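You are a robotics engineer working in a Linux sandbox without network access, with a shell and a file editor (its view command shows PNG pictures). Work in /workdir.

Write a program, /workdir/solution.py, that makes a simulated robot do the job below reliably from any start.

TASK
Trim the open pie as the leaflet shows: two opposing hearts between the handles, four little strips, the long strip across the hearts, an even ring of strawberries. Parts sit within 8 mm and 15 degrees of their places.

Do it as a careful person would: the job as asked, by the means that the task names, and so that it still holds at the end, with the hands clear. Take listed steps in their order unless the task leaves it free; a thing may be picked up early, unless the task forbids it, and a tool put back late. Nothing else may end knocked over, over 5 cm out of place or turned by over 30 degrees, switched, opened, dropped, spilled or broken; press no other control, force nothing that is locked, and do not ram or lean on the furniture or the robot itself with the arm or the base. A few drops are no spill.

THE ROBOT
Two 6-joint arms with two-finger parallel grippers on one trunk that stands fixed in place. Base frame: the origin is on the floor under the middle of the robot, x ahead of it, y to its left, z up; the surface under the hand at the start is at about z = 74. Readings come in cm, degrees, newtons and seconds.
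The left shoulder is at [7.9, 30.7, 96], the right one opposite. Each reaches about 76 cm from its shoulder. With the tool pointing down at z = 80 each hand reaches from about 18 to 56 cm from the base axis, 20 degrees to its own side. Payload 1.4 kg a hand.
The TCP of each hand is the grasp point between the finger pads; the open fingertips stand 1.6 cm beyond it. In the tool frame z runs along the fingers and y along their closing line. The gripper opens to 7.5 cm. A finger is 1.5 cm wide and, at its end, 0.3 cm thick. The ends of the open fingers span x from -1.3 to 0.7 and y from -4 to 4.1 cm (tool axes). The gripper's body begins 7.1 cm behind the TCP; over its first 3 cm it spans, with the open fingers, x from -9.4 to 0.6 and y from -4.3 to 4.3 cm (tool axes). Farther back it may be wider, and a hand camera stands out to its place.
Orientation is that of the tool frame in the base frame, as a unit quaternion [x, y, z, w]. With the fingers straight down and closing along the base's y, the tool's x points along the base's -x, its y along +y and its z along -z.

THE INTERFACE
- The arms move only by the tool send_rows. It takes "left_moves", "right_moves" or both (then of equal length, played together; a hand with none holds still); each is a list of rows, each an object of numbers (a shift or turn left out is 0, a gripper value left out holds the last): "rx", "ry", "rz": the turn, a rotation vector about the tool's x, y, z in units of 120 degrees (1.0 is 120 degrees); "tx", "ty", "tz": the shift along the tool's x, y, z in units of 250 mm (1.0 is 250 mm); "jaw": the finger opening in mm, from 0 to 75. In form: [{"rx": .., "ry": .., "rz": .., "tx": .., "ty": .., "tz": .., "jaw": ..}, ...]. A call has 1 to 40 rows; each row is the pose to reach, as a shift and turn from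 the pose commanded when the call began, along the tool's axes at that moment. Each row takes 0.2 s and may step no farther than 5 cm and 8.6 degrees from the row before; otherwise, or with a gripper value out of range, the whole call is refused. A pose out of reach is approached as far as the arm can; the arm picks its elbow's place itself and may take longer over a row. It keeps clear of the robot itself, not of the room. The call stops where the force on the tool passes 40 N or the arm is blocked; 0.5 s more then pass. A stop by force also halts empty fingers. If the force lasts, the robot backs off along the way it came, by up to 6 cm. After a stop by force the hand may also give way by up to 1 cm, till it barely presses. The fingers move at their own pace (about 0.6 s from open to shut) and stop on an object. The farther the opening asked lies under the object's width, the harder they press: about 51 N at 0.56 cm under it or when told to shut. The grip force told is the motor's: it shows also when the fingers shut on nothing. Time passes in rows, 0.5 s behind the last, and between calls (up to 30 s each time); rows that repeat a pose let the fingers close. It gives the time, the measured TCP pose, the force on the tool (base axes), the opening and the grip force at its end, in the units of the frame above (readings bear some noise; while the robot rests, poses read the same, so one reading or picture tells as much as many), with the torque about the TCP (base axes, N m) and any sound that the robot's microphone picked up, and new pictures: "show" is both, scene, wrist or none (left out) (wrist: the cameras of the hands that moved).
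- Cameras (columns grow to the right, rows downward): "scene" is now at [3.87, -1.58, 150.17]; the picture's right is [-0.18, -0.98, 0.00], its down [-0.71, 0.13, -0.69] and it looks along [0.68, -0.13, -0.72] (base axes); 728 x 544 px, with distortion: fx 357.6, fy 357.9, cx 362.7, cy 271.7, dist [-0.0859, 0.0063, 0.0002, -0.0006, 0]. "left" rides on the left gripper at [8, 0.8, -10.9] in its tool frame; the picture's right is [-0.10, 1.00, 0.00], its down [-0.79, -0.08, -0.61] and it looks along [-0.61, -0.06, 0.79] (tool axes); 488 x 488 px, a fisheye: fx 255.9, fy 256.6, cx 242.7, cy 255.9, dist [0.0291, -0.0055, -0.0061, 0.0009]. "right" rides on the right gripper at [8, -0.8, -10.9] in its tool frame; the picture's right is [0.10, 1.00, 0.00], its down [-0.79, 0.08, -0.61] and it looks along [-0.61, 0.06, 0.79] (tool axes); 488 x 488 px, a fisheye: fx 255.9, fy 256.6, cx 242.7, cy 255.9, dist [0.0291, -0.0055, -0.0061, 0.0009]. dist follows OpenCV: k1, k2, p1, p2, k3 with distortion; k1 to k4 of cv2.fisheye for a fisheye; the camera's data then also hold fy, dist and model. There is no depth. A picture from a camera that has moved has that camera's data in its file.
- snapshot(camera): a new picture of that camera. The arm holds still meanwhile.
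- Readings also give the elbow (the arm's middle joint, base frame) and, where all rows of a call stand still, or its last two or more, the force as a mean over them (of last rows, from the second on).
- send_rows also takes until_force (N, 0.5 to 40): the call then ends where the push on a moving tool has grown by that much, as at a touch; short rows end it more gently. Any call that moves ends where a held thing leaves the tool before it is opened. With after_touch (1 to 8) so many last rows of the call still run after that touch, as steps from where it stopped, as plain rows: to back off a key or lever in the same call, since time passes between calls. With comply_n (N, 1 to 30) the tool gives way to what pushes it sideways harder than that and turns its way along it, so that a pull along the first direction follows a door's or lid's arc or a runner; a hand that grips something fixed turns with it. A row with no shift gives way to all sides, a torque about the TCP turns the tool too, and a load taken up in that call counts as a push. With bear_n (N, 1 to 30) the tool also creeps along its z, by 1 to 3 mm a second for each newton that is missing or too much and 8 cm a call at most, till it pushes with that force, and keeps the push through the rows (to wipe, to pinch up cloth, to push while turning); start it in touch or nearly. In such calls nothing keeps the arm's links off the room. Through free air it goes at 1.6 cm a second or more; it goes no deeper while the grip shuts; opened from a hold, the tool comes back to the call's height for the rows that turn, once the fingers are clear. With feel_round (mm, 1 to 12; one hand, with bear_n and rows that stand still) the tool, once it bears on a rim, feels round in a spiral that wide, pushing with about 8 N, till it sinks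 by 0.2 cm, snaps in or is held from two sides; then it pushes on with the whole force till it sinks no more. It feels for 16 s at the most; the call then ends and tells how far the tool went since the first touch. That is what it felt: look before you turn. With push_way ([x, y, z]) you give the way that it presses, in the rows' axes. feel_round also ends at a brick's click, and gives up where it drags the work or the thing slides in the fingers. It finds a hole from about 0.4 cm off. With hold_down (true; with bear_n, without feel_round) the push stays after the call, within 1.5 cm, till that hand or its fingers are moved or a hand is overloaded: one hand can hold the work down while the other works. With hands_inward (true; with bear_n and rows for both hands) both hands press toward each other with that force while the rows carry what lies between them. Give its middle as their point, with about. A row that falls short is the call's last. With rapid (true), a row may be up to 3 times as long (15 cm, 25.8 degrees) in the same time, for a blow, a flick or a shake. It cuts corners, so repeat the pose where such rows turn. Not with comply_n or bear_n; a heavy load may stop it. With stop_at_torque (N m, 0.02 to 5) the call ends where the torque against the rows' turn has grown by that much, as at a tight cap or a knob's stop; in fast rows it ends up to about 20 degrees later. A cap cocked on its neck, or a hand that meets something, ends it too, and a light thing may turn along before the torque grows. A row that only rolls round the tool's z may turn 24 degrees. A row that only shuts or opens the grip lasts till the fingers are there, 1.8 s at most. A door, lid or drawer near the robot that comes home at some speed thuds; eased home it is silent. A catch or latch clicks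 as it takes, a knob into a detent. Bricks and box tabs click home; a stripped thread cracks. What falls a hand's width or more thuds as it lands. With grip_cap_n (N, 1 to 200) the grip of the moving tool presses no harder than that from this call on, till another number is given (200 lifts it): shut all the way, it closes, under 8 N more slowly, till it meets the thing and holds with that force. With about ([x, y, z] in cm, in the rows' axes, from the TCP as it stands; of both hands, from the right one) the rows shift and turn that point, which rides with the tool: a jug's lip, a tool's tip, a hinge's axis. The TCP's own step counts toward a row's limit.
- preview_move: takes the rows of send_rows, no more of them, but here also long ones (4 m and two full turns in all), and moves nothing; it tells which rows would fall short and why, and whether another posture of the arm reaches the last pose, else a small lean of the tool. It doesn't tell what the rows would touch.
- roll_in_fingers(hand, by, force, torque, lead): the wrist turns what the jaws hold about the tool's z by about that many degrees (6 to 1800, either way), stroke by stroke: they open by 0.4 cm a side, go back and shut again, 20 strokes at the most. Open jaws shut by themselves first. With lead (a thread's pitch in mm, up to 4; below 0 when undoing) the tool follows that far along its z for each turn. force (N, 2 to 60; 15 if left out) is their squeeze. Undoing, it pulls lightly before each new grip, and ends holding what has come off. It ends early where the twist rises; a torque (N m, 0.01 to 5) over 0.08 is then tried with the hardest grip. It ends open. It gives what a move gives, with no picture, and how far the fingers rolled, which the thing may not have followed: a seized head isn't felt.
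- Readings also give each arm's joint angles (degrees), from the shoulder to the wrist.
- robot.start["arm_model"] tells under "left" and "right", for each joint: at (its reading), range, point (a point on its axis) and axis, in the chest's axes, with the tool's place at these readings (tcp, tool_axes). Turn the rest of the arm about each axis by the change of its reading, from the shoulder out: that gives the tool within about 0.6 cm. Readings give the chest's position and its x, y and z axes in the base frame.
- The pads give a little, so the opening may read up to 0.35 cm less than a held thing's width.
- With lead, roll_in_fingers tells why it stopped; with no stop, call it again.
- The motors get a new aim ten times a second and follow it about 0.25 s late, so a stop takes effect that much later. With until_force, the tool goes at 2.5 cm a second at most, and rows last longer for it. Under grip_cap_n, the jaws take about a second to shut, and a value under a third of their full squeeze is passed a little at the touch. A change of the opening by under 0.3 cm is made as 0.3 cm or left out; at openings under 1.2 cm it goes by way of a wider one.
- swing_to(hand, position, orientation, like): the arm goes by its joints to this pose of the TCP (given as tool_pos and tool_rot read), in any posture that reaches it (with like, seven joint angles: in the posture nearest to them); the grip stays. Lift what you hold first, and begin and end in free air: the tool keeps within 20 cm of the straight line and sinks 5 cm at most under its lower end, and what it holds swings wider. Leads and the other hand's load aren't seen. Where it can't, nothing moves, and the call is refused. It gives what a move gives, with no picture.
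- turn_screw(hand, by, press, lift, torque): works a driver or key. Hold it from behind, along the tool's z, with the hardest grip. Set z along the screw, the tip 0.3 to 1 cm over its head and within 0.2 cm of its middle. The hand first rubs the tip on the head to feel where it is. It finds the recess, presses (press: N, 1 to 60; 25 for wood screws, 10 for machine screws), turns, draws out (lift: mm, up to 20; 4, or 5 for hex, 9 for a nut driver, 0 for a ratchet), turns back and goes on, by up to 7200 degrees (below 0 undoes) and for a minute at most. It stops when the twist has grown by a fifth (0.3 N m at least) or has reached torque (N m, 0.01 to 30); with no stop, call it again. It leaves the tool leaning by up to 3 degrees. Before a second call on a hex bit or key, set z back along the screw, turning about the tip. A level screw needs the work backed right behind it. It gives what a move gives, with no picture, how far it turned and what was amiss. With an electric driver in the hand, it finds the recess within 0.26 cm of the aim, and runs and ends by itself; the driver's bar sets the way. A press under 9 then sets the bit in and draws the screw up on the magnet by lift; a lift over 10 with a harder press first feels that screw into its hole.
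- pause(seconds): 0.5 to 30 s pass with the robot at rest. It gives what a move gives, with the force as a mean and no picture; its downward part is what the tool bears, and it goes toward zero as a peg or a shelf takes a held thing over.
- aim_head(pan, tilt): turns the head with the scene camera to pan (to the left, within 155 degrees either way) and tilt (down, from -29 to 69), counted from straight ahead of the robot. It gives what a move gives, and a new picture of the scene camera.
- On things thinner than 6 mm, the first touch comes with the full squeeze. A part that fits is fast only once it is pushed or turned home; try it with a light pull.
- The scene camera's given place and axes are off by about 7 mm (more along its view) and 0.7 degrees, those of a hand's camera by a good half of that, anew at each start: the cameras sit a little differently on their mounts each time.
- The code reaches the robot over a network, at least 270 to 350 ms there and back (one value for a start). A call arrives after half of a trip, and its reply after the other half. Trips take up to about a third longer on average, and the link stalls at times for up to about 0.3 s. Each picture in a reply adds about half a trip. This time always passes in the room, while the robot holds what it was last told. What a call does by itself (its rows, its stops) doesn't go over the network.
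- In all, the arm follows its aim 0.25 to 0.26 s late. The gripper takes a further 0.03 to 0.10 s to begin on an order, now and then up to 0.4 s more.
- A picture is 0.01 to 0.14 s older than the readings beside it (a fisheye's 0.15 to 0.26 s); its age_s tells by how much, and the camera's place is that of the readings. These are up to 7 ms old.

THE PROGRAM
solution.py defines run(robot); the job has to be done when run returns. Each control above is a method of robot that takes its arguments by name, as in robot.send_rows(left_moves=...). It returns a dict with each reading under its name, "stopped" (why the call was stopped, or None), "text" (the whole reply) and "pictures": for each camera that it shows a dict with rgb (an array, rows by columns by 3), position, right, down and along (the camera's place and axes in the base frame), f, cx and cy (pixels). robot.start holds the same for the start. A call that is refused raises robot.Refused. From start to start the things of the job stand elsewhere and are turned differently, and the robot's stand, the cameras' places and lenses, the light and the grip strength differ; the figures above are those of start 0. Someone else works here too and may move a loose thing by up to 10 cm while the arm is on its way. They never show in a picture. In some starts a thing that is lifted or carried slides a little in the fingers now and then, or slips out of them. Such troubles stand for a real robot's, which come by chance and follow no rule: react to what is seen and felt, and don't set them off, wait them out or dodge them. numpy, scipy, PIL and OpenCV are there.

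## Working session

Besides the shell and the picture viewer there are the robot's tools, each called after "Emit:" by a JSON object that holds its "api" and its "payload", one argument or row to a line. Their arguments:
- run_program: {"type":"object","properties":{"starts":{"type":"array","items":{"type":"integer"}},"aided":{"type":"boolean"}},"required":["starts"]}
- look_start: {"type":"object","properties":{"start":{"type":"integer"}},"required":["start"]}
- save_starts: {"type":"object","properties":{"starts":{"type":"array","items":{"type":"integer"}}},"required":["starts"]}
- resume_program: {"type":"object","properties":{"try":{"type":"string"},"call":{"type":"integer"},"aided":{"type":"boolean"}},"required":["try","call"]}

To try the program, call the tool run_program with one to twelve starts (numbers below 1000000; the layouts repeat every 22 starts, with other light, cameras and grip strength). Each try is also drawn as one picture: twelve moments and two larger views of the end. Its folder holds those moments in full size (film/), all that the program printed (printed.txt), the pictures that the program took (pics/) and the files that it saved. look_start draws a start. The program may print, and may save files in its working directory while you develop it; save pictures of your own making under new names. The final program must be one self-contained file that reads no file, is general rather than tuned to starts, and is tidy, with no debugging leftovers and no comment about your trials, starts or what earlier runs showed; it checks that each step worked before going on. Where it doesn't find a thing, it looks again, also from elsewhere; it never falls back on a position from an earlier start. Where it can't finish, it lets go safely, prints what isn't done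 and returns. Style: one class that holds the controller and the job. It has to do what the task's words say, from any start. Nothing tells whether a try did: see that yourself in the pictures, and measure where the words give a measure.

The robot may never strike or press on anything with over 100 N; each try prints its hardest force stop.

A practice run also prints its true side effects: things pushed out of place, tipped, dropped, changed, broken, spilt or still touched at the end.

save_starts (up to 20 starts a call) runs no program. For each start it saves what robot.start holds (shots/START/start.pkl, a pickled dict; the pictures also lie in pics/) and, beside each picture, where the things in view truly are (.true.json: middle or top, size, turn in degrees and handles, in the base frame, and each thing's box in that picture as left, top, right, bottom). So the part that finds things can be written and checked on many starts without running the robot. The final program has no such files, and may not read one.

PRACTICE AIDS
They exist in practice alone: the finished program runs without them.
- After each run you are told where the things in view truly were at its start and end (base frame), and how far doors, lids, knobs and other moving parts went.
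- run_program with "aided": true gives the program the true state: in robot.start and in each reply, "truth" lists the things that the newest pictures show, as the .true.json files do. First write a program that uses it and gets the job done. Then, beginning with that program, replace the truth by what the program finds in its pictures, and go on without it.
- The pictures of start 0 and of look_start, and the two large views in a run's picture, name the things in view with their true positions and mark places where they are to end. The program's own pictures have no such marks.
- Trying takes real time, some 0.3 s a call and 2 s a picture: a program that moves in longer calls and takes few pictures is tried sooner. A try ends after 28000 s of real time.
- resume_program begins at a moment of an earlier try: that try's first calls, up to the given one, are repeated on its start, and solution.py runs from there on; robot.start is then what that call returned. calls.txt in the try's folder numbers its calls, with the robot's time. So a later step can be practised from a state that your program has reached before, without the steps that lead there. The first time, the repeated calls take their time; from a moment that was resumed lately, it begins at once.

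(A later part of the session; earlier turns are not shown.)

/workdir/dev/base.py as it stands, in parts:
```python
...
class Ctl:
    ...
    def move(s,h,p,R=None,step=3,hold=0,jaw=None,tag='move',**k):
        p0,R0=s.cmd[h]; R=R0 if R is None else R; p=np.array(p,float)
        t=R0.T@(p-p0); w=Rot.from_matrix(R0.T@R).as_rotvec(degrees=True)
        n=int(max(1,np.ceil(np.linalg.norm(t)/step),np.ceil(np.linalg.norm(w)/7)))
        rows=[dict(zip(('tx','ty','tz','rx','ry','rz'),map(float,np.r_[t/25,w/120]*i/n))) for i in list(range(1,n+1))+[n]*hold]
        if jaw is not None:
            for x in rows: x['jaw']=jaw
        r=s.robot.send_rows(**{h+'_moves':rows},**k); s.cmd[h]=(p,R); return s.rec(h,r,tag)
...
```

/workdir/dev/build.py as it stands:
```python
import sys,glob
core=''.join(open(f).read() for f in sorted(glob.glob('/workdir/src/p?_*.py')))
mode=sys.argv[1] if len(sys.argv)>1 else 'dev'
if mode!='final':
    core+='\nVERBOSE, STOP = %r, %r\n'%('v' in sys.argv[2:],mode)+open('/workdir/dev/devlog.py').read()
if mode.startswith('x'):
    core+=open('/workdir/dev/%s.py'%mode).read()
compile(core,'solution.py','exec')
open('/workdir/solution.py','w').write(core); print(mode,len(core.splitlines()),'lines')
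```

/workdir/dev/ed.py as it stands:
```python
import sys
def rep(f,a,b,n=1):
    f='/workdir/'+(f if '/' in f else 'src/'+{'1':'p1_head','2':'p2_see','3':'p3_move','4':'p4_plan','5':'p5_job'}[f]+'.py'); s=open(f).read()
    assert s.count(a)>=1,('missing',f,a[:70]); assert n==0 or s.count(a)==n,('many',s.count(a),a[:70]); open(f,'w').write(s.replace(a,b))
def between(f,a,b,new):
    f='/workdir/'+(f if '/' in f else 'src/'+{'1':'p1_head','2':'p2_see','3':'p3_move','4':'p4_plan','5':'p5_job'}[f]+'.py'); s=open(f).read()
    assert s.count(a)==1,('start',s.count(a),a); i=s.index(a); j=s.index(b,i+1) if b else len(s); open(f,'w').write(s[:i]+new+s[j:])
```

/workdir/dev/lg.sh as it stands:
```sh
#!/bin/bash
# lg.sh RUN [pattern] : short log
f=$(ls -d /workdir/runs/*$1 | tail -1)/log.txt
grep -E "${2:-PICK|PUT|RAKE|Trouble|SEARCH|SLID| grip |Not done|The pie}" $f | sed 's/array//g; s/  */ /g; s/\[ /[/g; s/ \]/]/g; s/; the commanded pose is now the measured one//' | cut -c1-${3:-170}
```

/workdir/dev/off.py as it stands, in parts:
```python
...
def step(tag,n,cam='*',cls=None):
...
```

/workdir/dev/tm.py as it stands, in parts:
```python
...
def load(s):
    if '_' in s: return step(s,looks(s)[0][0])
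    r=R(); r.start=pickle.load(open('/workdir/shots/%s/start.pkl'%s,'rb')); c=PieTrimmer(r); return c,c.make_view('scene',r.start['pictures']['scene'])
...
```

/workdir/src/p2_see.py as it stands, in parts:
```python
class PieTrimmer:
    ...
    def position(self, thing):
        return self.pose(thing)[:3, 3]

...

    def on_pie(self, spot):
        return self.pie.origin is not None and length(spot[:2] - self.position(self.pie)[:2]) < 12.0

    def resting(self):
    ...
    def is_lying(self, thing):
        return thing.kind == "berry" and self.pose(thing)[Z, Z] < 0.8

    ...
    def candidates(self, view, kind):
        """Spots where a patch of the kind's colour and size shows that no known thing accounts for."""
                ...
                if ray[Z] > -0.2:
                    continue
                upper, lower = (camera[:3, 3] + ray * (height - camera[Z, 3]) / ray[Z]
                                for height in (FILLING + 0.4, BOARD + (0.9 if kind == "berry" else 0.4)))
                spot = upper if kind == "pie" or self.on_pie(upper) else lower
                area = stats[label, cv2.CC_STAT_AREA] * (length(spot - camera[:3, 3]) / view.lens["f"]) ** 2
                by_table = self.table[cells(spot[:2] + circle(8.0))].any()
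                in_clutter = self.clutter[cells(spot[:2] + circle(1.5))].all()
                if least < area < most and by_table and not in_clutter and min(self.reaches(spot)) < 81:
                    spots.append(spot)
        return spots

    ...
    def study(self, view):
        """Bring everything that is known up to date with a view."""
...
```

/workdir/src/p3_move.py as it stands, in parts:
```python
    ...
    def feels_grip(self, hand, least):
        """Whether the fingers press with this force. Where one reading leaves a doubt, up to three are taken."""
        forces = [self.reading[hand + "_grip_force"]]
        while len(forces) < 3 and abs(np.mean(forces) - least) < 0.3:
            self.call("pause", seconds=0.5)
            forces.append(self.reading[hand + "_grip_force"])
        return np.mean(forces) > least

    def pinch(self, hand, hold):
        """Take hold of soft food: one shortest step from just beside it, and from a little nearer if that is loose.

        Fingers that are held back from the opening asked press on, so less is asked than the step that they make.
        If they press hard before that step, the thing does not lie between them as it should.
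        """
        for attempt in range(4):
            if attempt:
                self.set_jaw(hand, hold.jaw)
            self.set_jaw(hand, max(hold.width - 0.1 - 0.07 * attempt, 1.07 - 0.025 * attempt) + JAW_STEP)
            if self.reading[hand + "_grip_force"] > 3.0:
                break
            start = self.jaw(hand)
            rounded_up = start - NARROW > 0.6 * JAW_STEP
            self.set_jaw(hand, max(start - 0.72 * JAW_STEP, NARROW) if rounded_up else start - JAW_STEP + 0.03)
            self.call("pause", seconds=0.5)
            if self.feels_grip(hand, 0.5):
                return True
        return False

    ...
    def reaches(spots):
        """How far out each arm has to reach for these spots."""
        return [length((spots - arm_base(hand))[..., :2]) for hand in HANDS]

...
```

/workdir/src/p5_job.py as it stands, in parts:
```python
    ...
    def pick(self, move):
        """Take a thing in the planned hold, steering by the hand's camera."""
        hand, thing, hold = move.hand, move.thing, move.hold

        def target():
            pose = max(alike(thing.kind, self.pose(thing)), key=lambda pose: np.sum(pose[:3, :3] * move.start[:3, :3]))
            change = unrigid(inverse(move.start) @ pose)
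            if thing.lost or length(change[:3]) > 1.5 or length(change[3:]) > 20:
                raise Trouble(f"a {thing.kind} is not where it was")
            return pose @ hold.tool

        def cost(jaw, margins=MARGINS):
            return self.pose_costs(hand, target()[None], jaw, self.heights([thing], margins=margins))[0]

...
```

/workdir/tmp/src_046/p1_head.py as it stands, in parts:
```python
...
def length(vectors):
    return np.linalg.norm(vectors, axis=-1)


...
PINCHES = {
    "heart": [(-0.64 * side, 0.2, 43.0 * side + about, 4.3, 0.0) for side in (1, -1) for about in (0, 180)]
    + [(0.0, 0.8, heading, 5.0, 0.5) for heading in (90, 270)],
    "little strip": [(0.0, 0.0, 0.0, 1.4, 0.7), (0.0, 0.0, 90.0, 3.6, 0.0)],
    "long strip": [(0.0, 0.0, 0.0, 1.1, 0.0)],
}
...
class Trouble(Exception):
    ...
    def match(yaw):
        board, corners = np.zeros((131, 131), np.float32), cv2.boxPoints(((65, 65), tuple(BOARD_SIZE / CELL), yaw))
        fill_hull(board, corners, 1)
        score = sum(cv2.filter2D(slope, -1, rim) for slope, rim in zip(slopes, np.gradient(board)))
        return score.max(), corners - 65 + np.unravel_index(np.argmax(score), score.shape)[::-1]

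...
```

View /workdir/tmp/v.png

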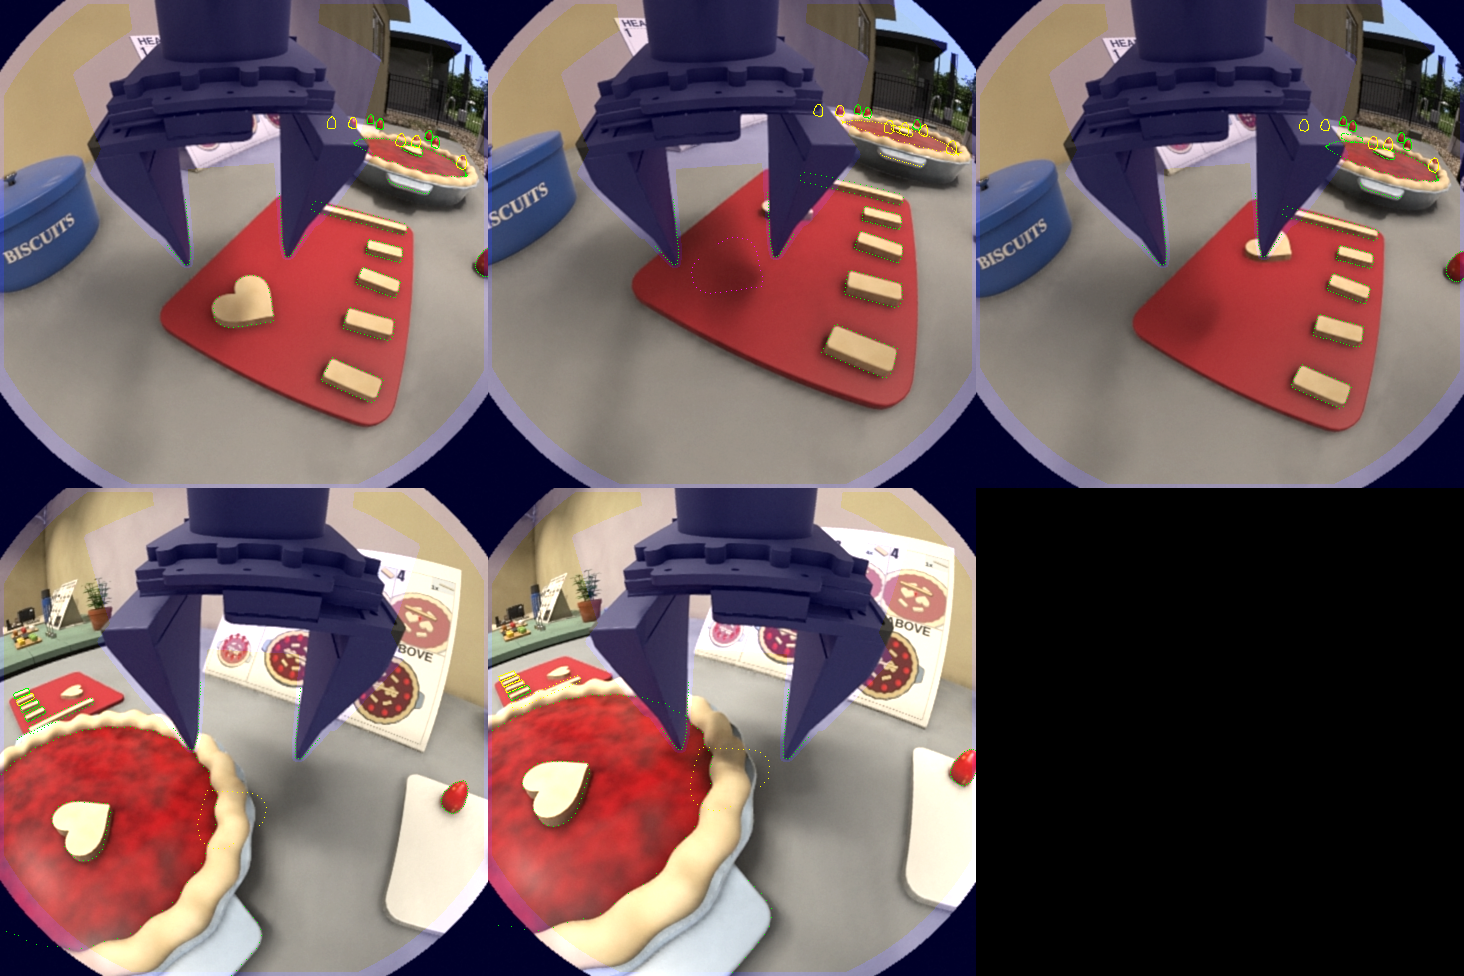

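```bash
cd /workdir && cat > tmp/unseen.py <<'E'
import sys,glob,pickle,re,collections,os
C=collections.Counter(); ex=[]
for d in sorted(glob.glob('/workdir/runs/04[1-7]_*')):
    if not os.path.exists(d+'/log.txt'): continue
    L=open(d+'/log.txt').read().splitlines(); cur=None
    for i,l in enumerate(L):
        m=re.match(r'\s*(\d+)\s+[\d.]+ PICK (\D+)(\d+) ',l)
        if m: cur=dict(idx=int(m[3]),kind=m[2],looks=0,line=l)
        elif cur and ' look ' in l:
            if 'grip' in cur:
                n=int(l.split()[0]); s=pickle.load(open(glob.glob('%s/s%03d_*.pkl'%(d,n))[0],'rb'))
                age=s['looks']-s['parts'][cur['idx']]['seen']
                key=(cur['kind'],'last' if age==0 else 'earlier' if age<cur['looks'] else 'NEVER',cur['grip']); C[key]+=1
                if key[1]=='NEVER': ex.append(d[14:]+cur['line'][:110]+cur['grip'])
                cur=None
            else: cur['looks']+=1
        elif cur and ' grip ' in l: cur['grip']='ok' if 'True' in l else 'FAIL'
for k in sorted(C): print(k,C[k])
print(*ex,sep='\n')
E
python tmp/unseen.py
```

```text
('berry', 'NEVER', 'ok') 8
('berry', 'earlier', 'ok') 10
('berry', 'last', 'FAIL') 1
('berry', 'last', 'ok') 869
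('heart', 'NEVER', 'FAIL') 1
('heart', 'last', 'ok') 167
('little_strip', 'NEVER', 'ok') 1
('little_strip', 'last', 'ok') 268
('long_strip', 'last', 'ok') 72
046_start10505 1376.5 PICK berry15 right cost 3.0 at [ 42.01 -15.95  80.  ]  to [ 41.8  -16.87  80.  ] tilt 26/26 slant -ok
046_start10675 1821.0 PICK little_strip2 right cost 2.7 at [38.95 -4.61 78.71]  to [38.72 -4.52 78.7 ] tilt 30/30 slant -ok
046_start46390 1110.7 PICK berry13 left cost 6.9 at [43.9  14.83 79.5 ] lying to [48.5  29.5  76.75] tilt 58/28 slant 0.3ok
046_start46618 1738.2 PICK berry16 right cost 4.4 at [35.45  7.81 79.58] lying to [ 31.   -19.5   75.95] tilt 54/32 slantok
046_start5280 770.6 PICK berry10 right cost 4.0 at [ 54.83 -39.09  79.52] lying to [ 38.   -44.    75.95] tilt 54/32 slaok
046_start5574 1579.0 PICK berry14 right cost 12.5 at [ 49.62 -32.44  79.47] lying to [38.    8.5  76.01] tilt 54/54 slanok
046_start60525 1346.9 PICK berry12 left cost 4.8 at [41.52 -5.01 79.52] lying to [31.    8.5  75.95] tilt 58/28 slant 0.0ok
046_start64550 1422.2 PICK berry8 left cost 5.3 at [ 36.87 -19.86  79.48] lying to [31.   -2.   75.21] tilt 40/40 slant -ok
046_start8194 508.0 PICK berry14 right cost 1.6 at [ 56.11 -26.8   80.03]  to [ 56.43 -27.75  80.  ] tilt 6/6 slant 0.00ok
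047_start101165 495.3 PICK heart1 right cost 6.2 at [56.95 -9.48 78.7 ]  to [ 45.  -23.   74.4] tilt 21/22 slant 0.00 w 4.FAIL
```

```bash
cd /workdir && python - <<'E'
import sys; sys.path.insert(0,'dev')
from ed import *
rep('5','''        hand, thing, hold = move.hand, move.thing, move.hold

        def target():
            pose = max(''','''        hand, thing, hold, looks = move.hand, move.thing, move.hold, self.looks

        def target():
            unconfirmed = thing.seen <= looks < self.looks - 1
            thing.lost |= unconfirmed and thing.setbacks < 2 and not self.is_lying(thing)
            pose = max(''')
rep('5','''        """Take a thing in the planned hold, steering by the hand's camera."""''','''        """Take a thing in the planned hold, steering by the hand's camera, which has to see it on the way down."""''')
rep('2','''                if least < area < most and by_table and not in_clutter and min(self.reaches(spot)) < 81:
''','''                on_crust = kind in PINCHES and self.on_pie(spot) and not self.on_pie(spot, 10.0)
                if least < area < most and by_table and not (in_clutter or on_crust) and min(self.reaches(spot)) < 81:
''')
rep('2','''    def on_pie(self, spot):
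        return self.pie.origin is not None and length(spot[:2] - self.position(self.pie)[:2]) < 12.0
''','''    def on_pie(self, spot, radius=12.0):
        return self.pie.origin is not None and length(spot[:2] - self.position(self.pie)[:2]) < radius
''')
E
python dev/build.py dev; python - <<'E'
import sys; sys.path.insert(0,'/workdir/dev')
from off import *
c,v=step('047_start101',165,'left'); c.study(v); print([ (t.kind,t.lost,c.position(t).round(1)) for t in c.parts[:2]], c.candidates(v,'heart'))
E
dev/lg.sh 047_start106 "PICK|PUT|RAKE|Trouble|SEARCH|SLID| grip " 170 | grep -B3 -A4 Trouble; sed -n '/^330 .*PICK/,/^354 .*PUT/p' runs/047_start104/log.txt | cut -c1-150
```

```text
dev 1900 lines
[('heart', False, array([49.4, -3.4, 78.8])), ('heart', True, array([58.7, 39.6, 75.2]))] []
245 661.5 PUT long_strip6 UNSEEN [48.85 0.05 79.5] yaw -90 off [0.01 -0.04 0.] miss 6 0.05 0 
245 661.5 PICK berry15 right cost 2.2 at [62.23 -21.4 76.4] to [57.42 -2.63 80.] tilt 31/30 slant 0.01 w 2.79 jaw 3.5 q [10. 54. 64. 28. 4. 7.]
256 692.3 grip True w2.79 304/1 274/4 (274/7)
Trouble: a berry slipped out of the fingers
260 699.4 SEARCH berry15
261 701.8 PICK berry7 right cost 2.3 at [51.11 -29.47 76.44] to [57.42 -2.63 80.] tilt 29/30 slant -0.00 w 2.79 jaw 3.5 q [1. 34. 101. 11. -0. -1.]
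271 721.4 grip True w2.79 304/1 274/0 (274/0) 344/0 294/0 266/10 (266/9)
278 739.5 PUT berry7 seen [57.32 -2.65 80.01] yaw 0 off [-0.1 -0.02 0.01] miss 14 0.10 0 
330 918.2 PICK berry12 right cost 5.2 at [ 69.15 -57.12  76.6 ]  to [38.36 -7.38 80.  ] tilt 53/50 slant 0.00 w 2.79 jaw 3.5 q [-22.  77.  30.  20.   
331 925.8    look right pick 0.1s cam [ 0.03 -0.15 -0.06  0.18  0.07 -0.13] seen 3 
332 928.6    look right pick 0.3s cam [-0.04 -0.12 -0.07  0.2  -0.08 -0.05] seen 3 
333 932.3    look right pick 0.1s cam [-0.06 -0.09 -0.12  0.35  0.06 -0.07] seen 3 
334 934.8    look right pick 0.0s cam [ 0.1   0.15  0.08 -0.33  0.16  0.12] seen 3 
Trouble: the hand fell short of its aim
339 945.5    look right pick 0.1s cam [-0.05 -0.05 -0.02  0.1  -0.13 -0.05] seen 3 
339 945.5 PICK berry12 right cost 7.8 at [ 69.61 -57.32  76.4 ]  to [38.36 -7.38 80.  ] tilt 52/58 slant -0.00 w 2.78 jaw 3.5 q [-22.  79.  24.  24.  
340 950.2    look right pick 0.0s cam [ 0.03  0.02  0.03 -0.11  0.01  0.07] seen 3 
341 952.7    look right pick 0.1s cam [ 0.01 -0.03  0.03 -0.07 -0.08 -0.01] seen 3 
342 955.0      settled [-0.01 -0.1  -0.05]
345 959.1      grip True w2.78 294/1 267/15 (267/13)
346 961.8    look right pick 0.0s cam [-0.02 -0.13 -0.06  0.22 -0.05 -0.08] seen 3  held True [-0.06  0.03 -0.09  0.02 -0.8   0.07]
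348 970.7    look right put 0.1s cam [0.13 0.23 0.   0.09 0.06 0.43] seen 13 pie held True [-0.08  0.04 -0.03  0.01  0.27 -0.03]
349 973.4    look right put 0.1s cam [ 0.08  0.02 -0.01  0.03 -0.01  0.18] seen 5  held True [ 0.03  0.    0.01 -0.04  0.08  0.17]
352 979.2      settled [-0.08 -0.09 -0.14]
352 979.2      letgo 2.67 0.9
354 983.2    look right put 0.2s cam [-0.01  0.01  0.02 -0.   -0.04  0.01] seen 11 pie
354 983.2 PUT berry12 seen [38.21 -7.39 79.98] yaw -31  off [-0.16 -0.01 -0.02] miss 8 0.16 0 
```

```bash
cd /workdir && sed -n '/^245 .*PICK/,/^261 .*PICK/p' runs/047_start106/log.txt | cut -c1-170; grep "PICK berry15" runs/047_start106/log.txt | cut -c1-120; echo; for f in runs/04[0-7]_*/log.txt; do grep -H -B12 "slipped out" $f | grep " grip " | tail -3 | cut -c1-140; done
```

```text
245 661.5 PICK berry15 right cost 2.2 at [ 62.23 -21.4   76.4 ]  to [57.42 -2.63 80.  ] tilt 31/30 slant 0.01 w 2.79 jaw 3.5 q [10. 54. 64. 28.  4.  7.]
249 680.7    look right pick 0.1s cam [ 0.1   0.1  -0.05 -0.05 -0.01  0.08] seen 3 
250 683.2    look right pick 0.1s cam [-0.01  0.06 -0.   -0.06 -0.09  0.05] seen 2 
251 685.5      settled [0.03 0.05 0.13]
256 692.3      grip True w2.79 304/1 274/4 (274/7)
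257 695.0    look right pick 0.1s cam [ 0.02 -0.09 -0.04  0.23  0.12  0.07] seen 1  held False [0. 0. 0. 0. 0. 0.]
259 697.9      letgo 2.74 0.0
Trouble: a berry slipped out of the fingers
260 699.4 SEARCH berry15
261 701.8    look right put 0.1s cam [-0.04 -0.01  0.07 -0.12 -0.34 -0.18] seen 5 pie +berry15
261 701.8 PICK berry7 right cost 2.3 at [ 51.11 -29.47  76.44]  to [57.42 -2.63 80.  ] tilt 29/30 slant -0.00 w 2.79 jaw 3.5 q [  1.  34. 101.  11.  -0.  -1.]
245 661.5 PICK berry15 right cost 2.2 at [ 62.23 -21.4   76.4 ]  to [57.42 -2.63 80.  ] tilt 31/30 slant 0.01 w 2.79 jaw
419 1115.7 PICK berry15 right cost 3.0 at [ 62.13 -21.33  76.45]  to [40.37 -2.71 80.  ] tilt 32/34 slant 0.03 w 2.79 ja

runs/041_start10/log.txt-345 926.4      grip True w2.79 300/1 271/8 (271/8)
runs/041_start5/log.txt- 72 223.4      grip True w3.60 384/0 354/7 (354/10)
runs/042_start60/log.txt-376 1018.6      grip True w3.15 335/0 307/7 (307/6)
runs/042_start61/log.txt-317 851.1      grip True w2.79 302/1 274/6 (274/8)
runs/042_start65/log.txt-288 780.4      grip True w2.79 299/1 271/5 (271/2)
runs/044_start46/log.txt-181 507.2      grip True w1.10 139/1 112/7 (112/4)
runs/044_start46/log.txt-193 530.0      grip True w1.10 139/4 112/4 (112/13)
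runs/046_start46/log.txt-200 537.1      grip True w1.10 143/1 112/2 (112/0) 184/1 133/0 109/16 (109/11)
runs/046_start5/log.txt-131 382.4      grip True w1.10 139/0 109/7 (109/10)
runs/046_start5/log.txt-146 415.6      grip True w1.10 139/1 112/14 (112/10)
runs/046_start55/log.txt-429 1192.9      grip True w2.76 299/3 270/6 (270/8)
runs/047_start106/log.txt-256 692.3      grip True w2.79 304/1 274/4 (274/7)
```

```bash
cd /workdir && cat > tmp/gr.py <<'E'
import glob,re,collections,os,numpy as np
R=collections.defaultdict(list)
for f in sorted(glob.glob('/workdir/runs/0[34]*_*/log.txt')):
    if int(f.split('/')[-2][:3])<39: continue
    L=open(f).read().splitlines(); cur=None
    for l in L:
        m=re.match(r'\s*(\d+)\s+[\d.]+ PICK (\D+)(\d+) ',l)
        if m: cur=dict(kind=m[2],ly='lying' in l)
        elif cur and ' grip True' in l:
            v=re.findall(r'(\d+)/(\d+)',l); cur['F']=int(v[-1][1])/10; cur['F0']=int(v[-2][1])/10; cur['n']=l.count('('); cur['jaw']=int(v[-1][0])
        elif cur and 'F' in cur and ('slipped' in l or ' PUT ' in l):
            R[cur['kind']].append((cur['F'],cur['F0'],cur['n'],'slipped' in l)); cur=None
for k,v in R.items():
    v=np.array(v,float); print(k,len(v),'regrips %.2f'%(v[:,2].mean()-1),'max',v[:,0].max(), 'p99',np.percentile(v[:,0],99))
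    for lo,hi in ((0,.65),(.65,.85),(.85,1.05),(1.05,1.4),(1.4,2),(2,3),(3,99)):
        s=v[(v[:,0]>=lo)&(v[:,0]<hi)]; print('   ',lo,hi,len(s),int(s[:,3].sum()))
    for n in (1,2,3,4): 
        s=v[v[:,2]==n]
        if len(s): print('    attempt',n,len(s),'F mean %.1f max %.1f'%(s[:,0].mean(),s[:,0].max()))
E
python tmp/gr.py
```

```text
berry 897 regrips 0.23 max 15.0 p99 2.9039999999999964
    0 0.65 25 2
    0.65 0.85 83 4
    0.85 1.05 134 0
    1.05 1.4 198 0
    1.4 2 282 0
    2 3 166 0
    3 99 9 0
    attempt 1 691 F mean 1.4 max 15.0
    attempt 2 203 F mean 1.6 max 3.1
    attempt 3 2 F mean 1.4 max 1.6
    attempt 4 1 F mean 0.2 max 0.2
heart 167 regrips 0.16 max 1.7 p99 1.6340000000000003
    0 0.65 8 0
    0.65 0.85 40 0
    0.85 1.05 58 0
    1.05 1.4 47 0
    1.4 2 14 0
    2 3 0 0
    3 99 0 0
    attempt 1 141 F mean 1.0 max 1.7
    attempt 2 25 F mean 1.1 max 1.6
    attempt 3 1 F mean 1.0 max 1.0
little_strip 269 regrips 0.21 max 2.7 p99 2.3
    0 0.65 16 0
    0.65 0.85 43 0
    0.85 1.05 88 1
    1.05 1.4 73 0
    1.4 2 36 0
    2 3 13 0
    3 99 0 0
    attempt 1 215 F mean 1.1 max 2.5
    attempt 2 52 F mean 1.1 max 2.7
    attempt 3 2 F mean 1.1 max 1.2
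long_strip 72 regrips 0.49 max 2.3 p99 2.3
    0 0.65 6 1
    0.65 0.85 4 0
    0.85 1.05 17 2
    1.05 1.4 22 2
    1.4 2 18 0
    2 3 5 0
    3 99 0 0
    attempt 1 42 F mean 1.1 max 1.8
    attempt 2 25 F mean 1.2 max 1.9
    attempt 3 5 F mean 2.2 max 2.3
```

```bash
cd /workdir && for t in 044_start46 046_start46 046_start5 041_start5; do echo == $t; grep -B9 -A2 "slipped out" runs/$t/log.txt | sed 's/  */ /g; s/\[ /[/g' | cut -c1-150 | grep -v settled | head -24; done
```

```text
== 044_start46
173 491.5 look left put 0.1s cam [-0.02 -0.07 0.08 0.13 -0.09 -0.05] seen 11 pie
173 491.5 PUT little_strip3 seen [40.27 8.04 78.71] yaw -118 off [0.04 0.01 0.01] miss 5 0.04 1 true [40.4, 8.0, 78.7] yaw -118.0 tilt 0
173 491.5 PICK long_strip6 left cost 0.6 at [43.91 29.26 75.19] to [45.12 5.31 79.5 ] tilt 6/6 slant -0.01 w 1.10 jaw 1.8 q [-3. 41. 85. 48. -0. 14.]
174 495.4 look left pick 0.1s cam [0. 0.04 -0.05 -0.01 0.16 -0.05] seen 10 pie
175 498.1 look left pick 0.1s cam [0. 0.08 -0.07 0.01 0.04 0.02] seen 7 pie
181 507.2 grip True w1.10 139/1 112/7 (112/4)
182 509.9 look left pick 0.1s cam [0.01 -0.07 0.07 0.03 0. 0.06] seen 9 pie held False [0. 0. 0. 0. 0. 0.]
184 512.8 letgo 1.09 0.0
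Trouble: a long strip slipped out of the fingers
185 514.2 SEARCH long_strip6
186 516.7 look left put 0.1s cam [-0.02 -0. 0.04 -0.14 -0.25 -0.04] seen 9 pie +long_strip6
186 516.7 PICK long_strip6 left cost 1.9 at [43.87 29.15 75.19] to [45.13 5.32 79.5 ] tilt 10/10 slant -0.00 w 1.10 jaw 1.8 q [-3. 38. 90. 43. 0. 14.]
187 519.5 look left pick 0.1s cam [-0.02 -0.03 -0.04 0.23 0.16 -0.05] seen 10 pie
188 522.3 look left pick 0.1s cam [-0.02 0.07 -0.07 0.01 0.01 -0.05] seen 7 pie
193 530.0 grip True w1.10 139/4 112/4 (112/13)
194 532.7 look left pick 0.1s cam [0.02 -0.04 0.08 -0.08 -0.01 0.09] seen 9 pie held False [0. 0. 0. 0. 0. 0.]
196 535.6 letgo 1.12 0.1
Trouble: a long strip slipped out of the fingers
197 536.9 SEARCH long_strip6
198 539.4 look left put 0.1s cam [0.01 0.01 0.04 -0.21 -0.12 -0.1 ] seen 9 pie +long_strip6
== 046_start46
190 518.1 look left put 0.1s cam [-0.04 -0.08 0.07 0.16 -0.1 0.02] seen 11 pie
190 518.1 PUT little_strip3 seen [39.93 7.96 78.71] yaw -118 off [0.03 -0.05 0.01] miss 5 0.07 0 true [40.1, 7.9, 78.7] yaw -118.0 tilt 0
190 518.1 PICK long_strip6 left cost 0.5 at [43.91 29.26 75.19] to [44.8 5.33 79.5 ] tilt 6/6 slant -0.01 w 1.10 jaw 1.8 q [-3. 41. 85. 48. 0. 14.]
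191 522.0 look left pick 0.1s cam [0.02 0.06 -0.05 -0.06 0.15 0.06] seen 10 pie
192 524.7 look left pick 0.1s cam [-0.01 0.05 -0.09 0.07 0.03 0.02] seen 6 pie
200 537.1 grip True w1.10 143/1 112/2 (112/0) 184/1 133/0 109/16 (109/11)
201 539.8 look left pick 0.1s cam [-0.02 -0.05 0.07 -0.03 -0.14 -0.07] seen 9 pie held False [0. 0. 0. 0. 0. 0.]
203 542.7 letgo 1.05 0.0
Trouble: a long strip slipped out of the fingers
204 544.2 SEARCH long_strip6
205 546.7 look left put 0.1s cam [-0.01 -0. 0.1 -0.29 -0.09 -0.13] seen 9 pie +long_strip6
== 046_start5
123 366.7 look right put 0.1s cam [-0.04 -0.06 -0.02 0.12 -0.06 -0.16] seen 11 pie
123 366.7 PUT little_strip2 seen [50.88 -26.25 78.71] yaw -120 off [-0.02 -0.08 0.01] miss 5 0.09 1 true [51.1, -27.3, 78.7] yaw -120.0 tilt 0
123 366.7 PICK long_strip6 right cost 4.3 at [38.39 -8.27 75.18] to [55.78 -28.92 79.5 ] tilt 7/6 slant -0.04 w 1.10 jaw 1.8 q [31. 45. 78. 57. 8. 43.
124 370.6 look right pick 0.1s cam [0.05 0.05 0.09 -0.54 0.13 0.08] seen 8 pie
125 373.4 look right pick 0.1s cam [-0. -0.01 -0.02 0.05 0.03 -0.01] seen 5 pie
131 382.4 grip True w1.10 139/0 109/7 (109/10)
132 385.2 look right pick 0.1s cam [0.03 -0.01 -0.01 0.02 -0.02 0.13] seen 7 pie held False [0. 0. 0. 0. 0. 0.]
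134 388.2 letgo 1.09 0.1
Trouble: a long strip slipped out of the fingers
135 389.7 SEARCH long_strip6
136 393.4 look right put 0.1s cam [-0.03 -0.04 0.07 0. -0.08 -0.06] seen 4 pie +long_strip6
--
Trouble: there is no room to take a long strip this way
137 397.7 PICK long_strip6 right cost 7.9 at [38.37 -8.27 74.91] to [55.79 -28.92 79.5 ] tilt 7/6 slant -0.09 w 1.10 jaw 1.8 q [28. 55. 62. 73. 3. 42.
138 400.3 look right pick 0.1s cam [0.06 0.03 0.02 -0.2 0.24 0.12] seen 7 pie
139 403.1 look right pick 0.1s cam [-0. -0.01 -0. 0.08 -0.01 0.05] seen 5 pie
146 415.6 grip True w1.10 139/1 112/14 (112/10)
147 418.3 look right pick 0.1s cam [-0. -0.02 0.03 0. 0. -0.04] seen 9 pie held True [0.51 -0.01 0.61 -0.31 -9.65 0.99]
148 423.3 look right put 0.1s cam [-0.04 0.25 -0.09 -0.28 -0.09 0.12] seen 9 pie held False [0. 0. 0. 0. 0. 0.]
150 426.4 letgo 1.09 0.1
Trouble: a long strip slipped out of the fingers
151 427.7 SEARCH long_strip6
152 432.9 look right put 0.1s cam [0.19 -0.27 0.04 0.6 0.44 0.31] seen 8 pie
== 041_start5
 66 207.7 PUT little_strip5 seen [60.64 -31.73 78.72] yaw -119 off [0.02 -0.02 0.02] miss 2 0.04 0 true [60.9, -32.8, 78.7] yaw -119.0 tilt 0
 66 207.7 PICK little_strip4 right cost 2.3 at [37.58 3.53 75.2 ] to [60.62 -26.19 78.7 ] tilt 30/30 slant 0.00 w 3.60 jaw 4.3 q [42. 41. 88. 28. -14.
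 67 213.9 look right pick 0.0s cam [-0.05 0.01 -0.04 -0.08 0.01 -0.01] seen 3 
 68 216.7 look right pick 0.0s cam [0.03 0.07 -0.09 0.02 0.01 0.04] seen 4 
 72 223.4 grip True w3.60 384/0 354/7 (354/10)
 73 226.2 look right pick 0.0s cam [0.02 -0.02 0.02 -0.01 0.06 0.05] seen 2 held True [-0.16 0.02 0.39 0.17 5.3 -0.1 ]
 74 231.1 look right put 0.1s cam [0.01 -0.08 0.09 0.02 -0.05 -0.17] seen 3 pie held False [0. 0. 0. 0. 0. 0.]
 76 234.1 letgo 3.54 0.1
Trouble: a little strip slipped out of the fingers
 77 235.8 SEARCH little_strip4
 78 238.6 look right put 0.1s cam [0.06 0. 0.03 -0.06 0.1 0.08] seen 5 pie +little_strip4
```

```bash
cd /workdir && for f in runs/04[3-7]_*/log.txt; do awk -v t=${f:5:12} '/grip True w1.10/{g=$0; sub(/.*w1.10/,"",g); on=1} on&&/letgo/{lg=$4" "$5} on&&/slipped/{print t, g, "|", lg, "SLIP"; on=0} on&&/ PUT /{print t, g, "|", lg; on=0}' $f; done
```

```text
043_start45/  138/1 109/5 (109/8) | 1.09 0.5
043_start46/  133/0 105/9 (105/15) | 1.05 1.7
043_start47/  138/0 109/9 (109/1) 179/0 138/0 109/2 (109/8) | 1.09 0.9
043_start48/  133/0 104/10 (104/11) | 1.04 0.9
043_start49/  139/0 109/6 (109/14) | 1.09 1.0
043_start50/  134/1 107/11 (107/12) | 1.07 1.4
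043_start51/  140/0 112/2 (112/1) 182/1 130/0 104/17 (104/19) | 1.04 1.0
043_start52/  139/0 110/0 (110/0) 180/0 130/0 103/14 (103/17) | 1.01 1.8
043_start53/  133/0 105/12 (105/11) | 1.04 0.9
043_start54/  135/0 106/12 (106/9) | 1.06 0.7
043_start55/  133/1 104/9 (104/14) | 1.04 1.1
043_start65/  136/1 108/1 (108/5) 176/0 136/1 108/3 (108/1) 178/2 128/0 99/22 (99/22) | 0.99 1.6
044_start10/  139/1 110/0 (110/0) 180/1 130/0 101/17 (101/19) | 1.01 1.5
044_start46/  139/1 112/7 (112/4) | 1.09 0.0 SLIP
044_start46/  139/4 112/4 (112/13) | 1.12 0.1 SLIP
044_start46/  139/0 112/8 (112/2) 184/8 133/6 105/21 (105/17) | 1.05 1.9
044_start48/  141/1 110/4 (110/0) 179/0 130/1 102/19 (102/12) | 1.02 1.2
044_start5/l  139/0 109/11 (109/5) | 1.09 0.6
044_start51/  140/1 109/0 (109/0) 179/0 130/0 104/14 (104/13) | 1.04 1.9
044_start53/  135/0 107/6 (107/0) 176/1 136/0 107/5 (107/5) 177/1 127/0 99/27 (99/23) | 0.99 2.2
044_start55/  137/3 108/13 (108/14) | 1.08 0.9
044_start60/  136/0 108/1 (108/1) 177/1 136/1 108/7 (108/1) 177/0 127/1 99/24 (99/23) | 0.99 2.3
044_start64/  138/1 109/6 (109/4) | 1.09 0.5
044_start8/l  139/1 110/10 (110/10) | 1.1 1.1
046_start10/  139/1 110/1 (110/0) 180/1 130/0 103/12 (103/10) | 1.03 1.7
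046_start10/  134/0 106/8 (106/12) | 1.06 1.4
046_start46/  143/1 112/2 (112/0) 184/1 133/0 109/16 (109/11) | 1.05 0.0 SLIP
046_start46/  136/1 109/14 (109/9) | 1.09 0.6
046_start5/l  139/0 109/7 (109/10) | 1.09 0.1 SLIP
046_start5/l  139/1 112/14 (112/10) | 1.09 0.1 SLIP
046_start5/l  139/2 109/9 (109/0) 177/0 139/1 109/6 (109/8) | 1.09 0.5
046_start53/  135/1 107/8 (107/11) | 1.07 1.2
046_start55/  140/1 112/1 (112/1) 184/0 133/0 104/9 (104/13) | 1.04 1.3
046_start60/  136/0 108/11 (108/15) | 1.08 1.3
046_start64/  134/1 105/12 (105/1) 177/1 136/0 107/4 (107/9) | 1.07 0.5
046_start8/l  139/0 110/3 (110/1) 179/0 129/0 101/16 (101/15) | 1.01 1.1
047_start100  133/1 104/11 (104/10) | 1.04 1.3
047_start101  140/4 112/2 (112/1) 182/1 129/0 101/18 (101/9) | 1.01 1.2
047_start102  138/1 108/2 (108/1) 179/1 138/0 108/2 (108/0) 179/0 129/0 101/20 (101/22) | 1.01 2.2
047_start103  137/1 109/9 (108/5) | 1.09 1.0
047_start104  143/0 110/1 (110/1) 182/2 131/0 103/18 (103/14) | 1.03 1.2
047_start105  136/1 108/11 (108/16) | 1.08 0.9
047_start106  136/0 106/1 (106/14) | 1.06 1.5
047_start107  134/0 106/5 (106/11) | 1.06 0.8
047_start108  138/1 109/11 (109/11) | 1.09 0.6
047_start109  134/0 105/4 (105/9) | 1.05 0.9
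047_start110  134/0 106/8 (106/6) | 1.06 1.0
047_start111  142/1 112/1 (112/0) 182/0 132/0 104/9 (104/9) | 1.04 1.4
```

```bash
cd /workdir && python - <<'E'
import sys; sys.path.insert(0,'dev')
from ed import *
rep('3','max(hold.width - 0.1 - 0.07 * attempt, 1.07 - 0.025 * attempt)','max(hold.width - 0.12 - 0.07 * attempt, 1.035 - 0.02 * attempt)')
rep('3','if self.feels_grip(hand, 0.5):','if self.feels_grip(hand, 0.85):')
E
python dev/build.py dev; awk 'length>120' src/*.py
```

```text
dev 1900 lines
```

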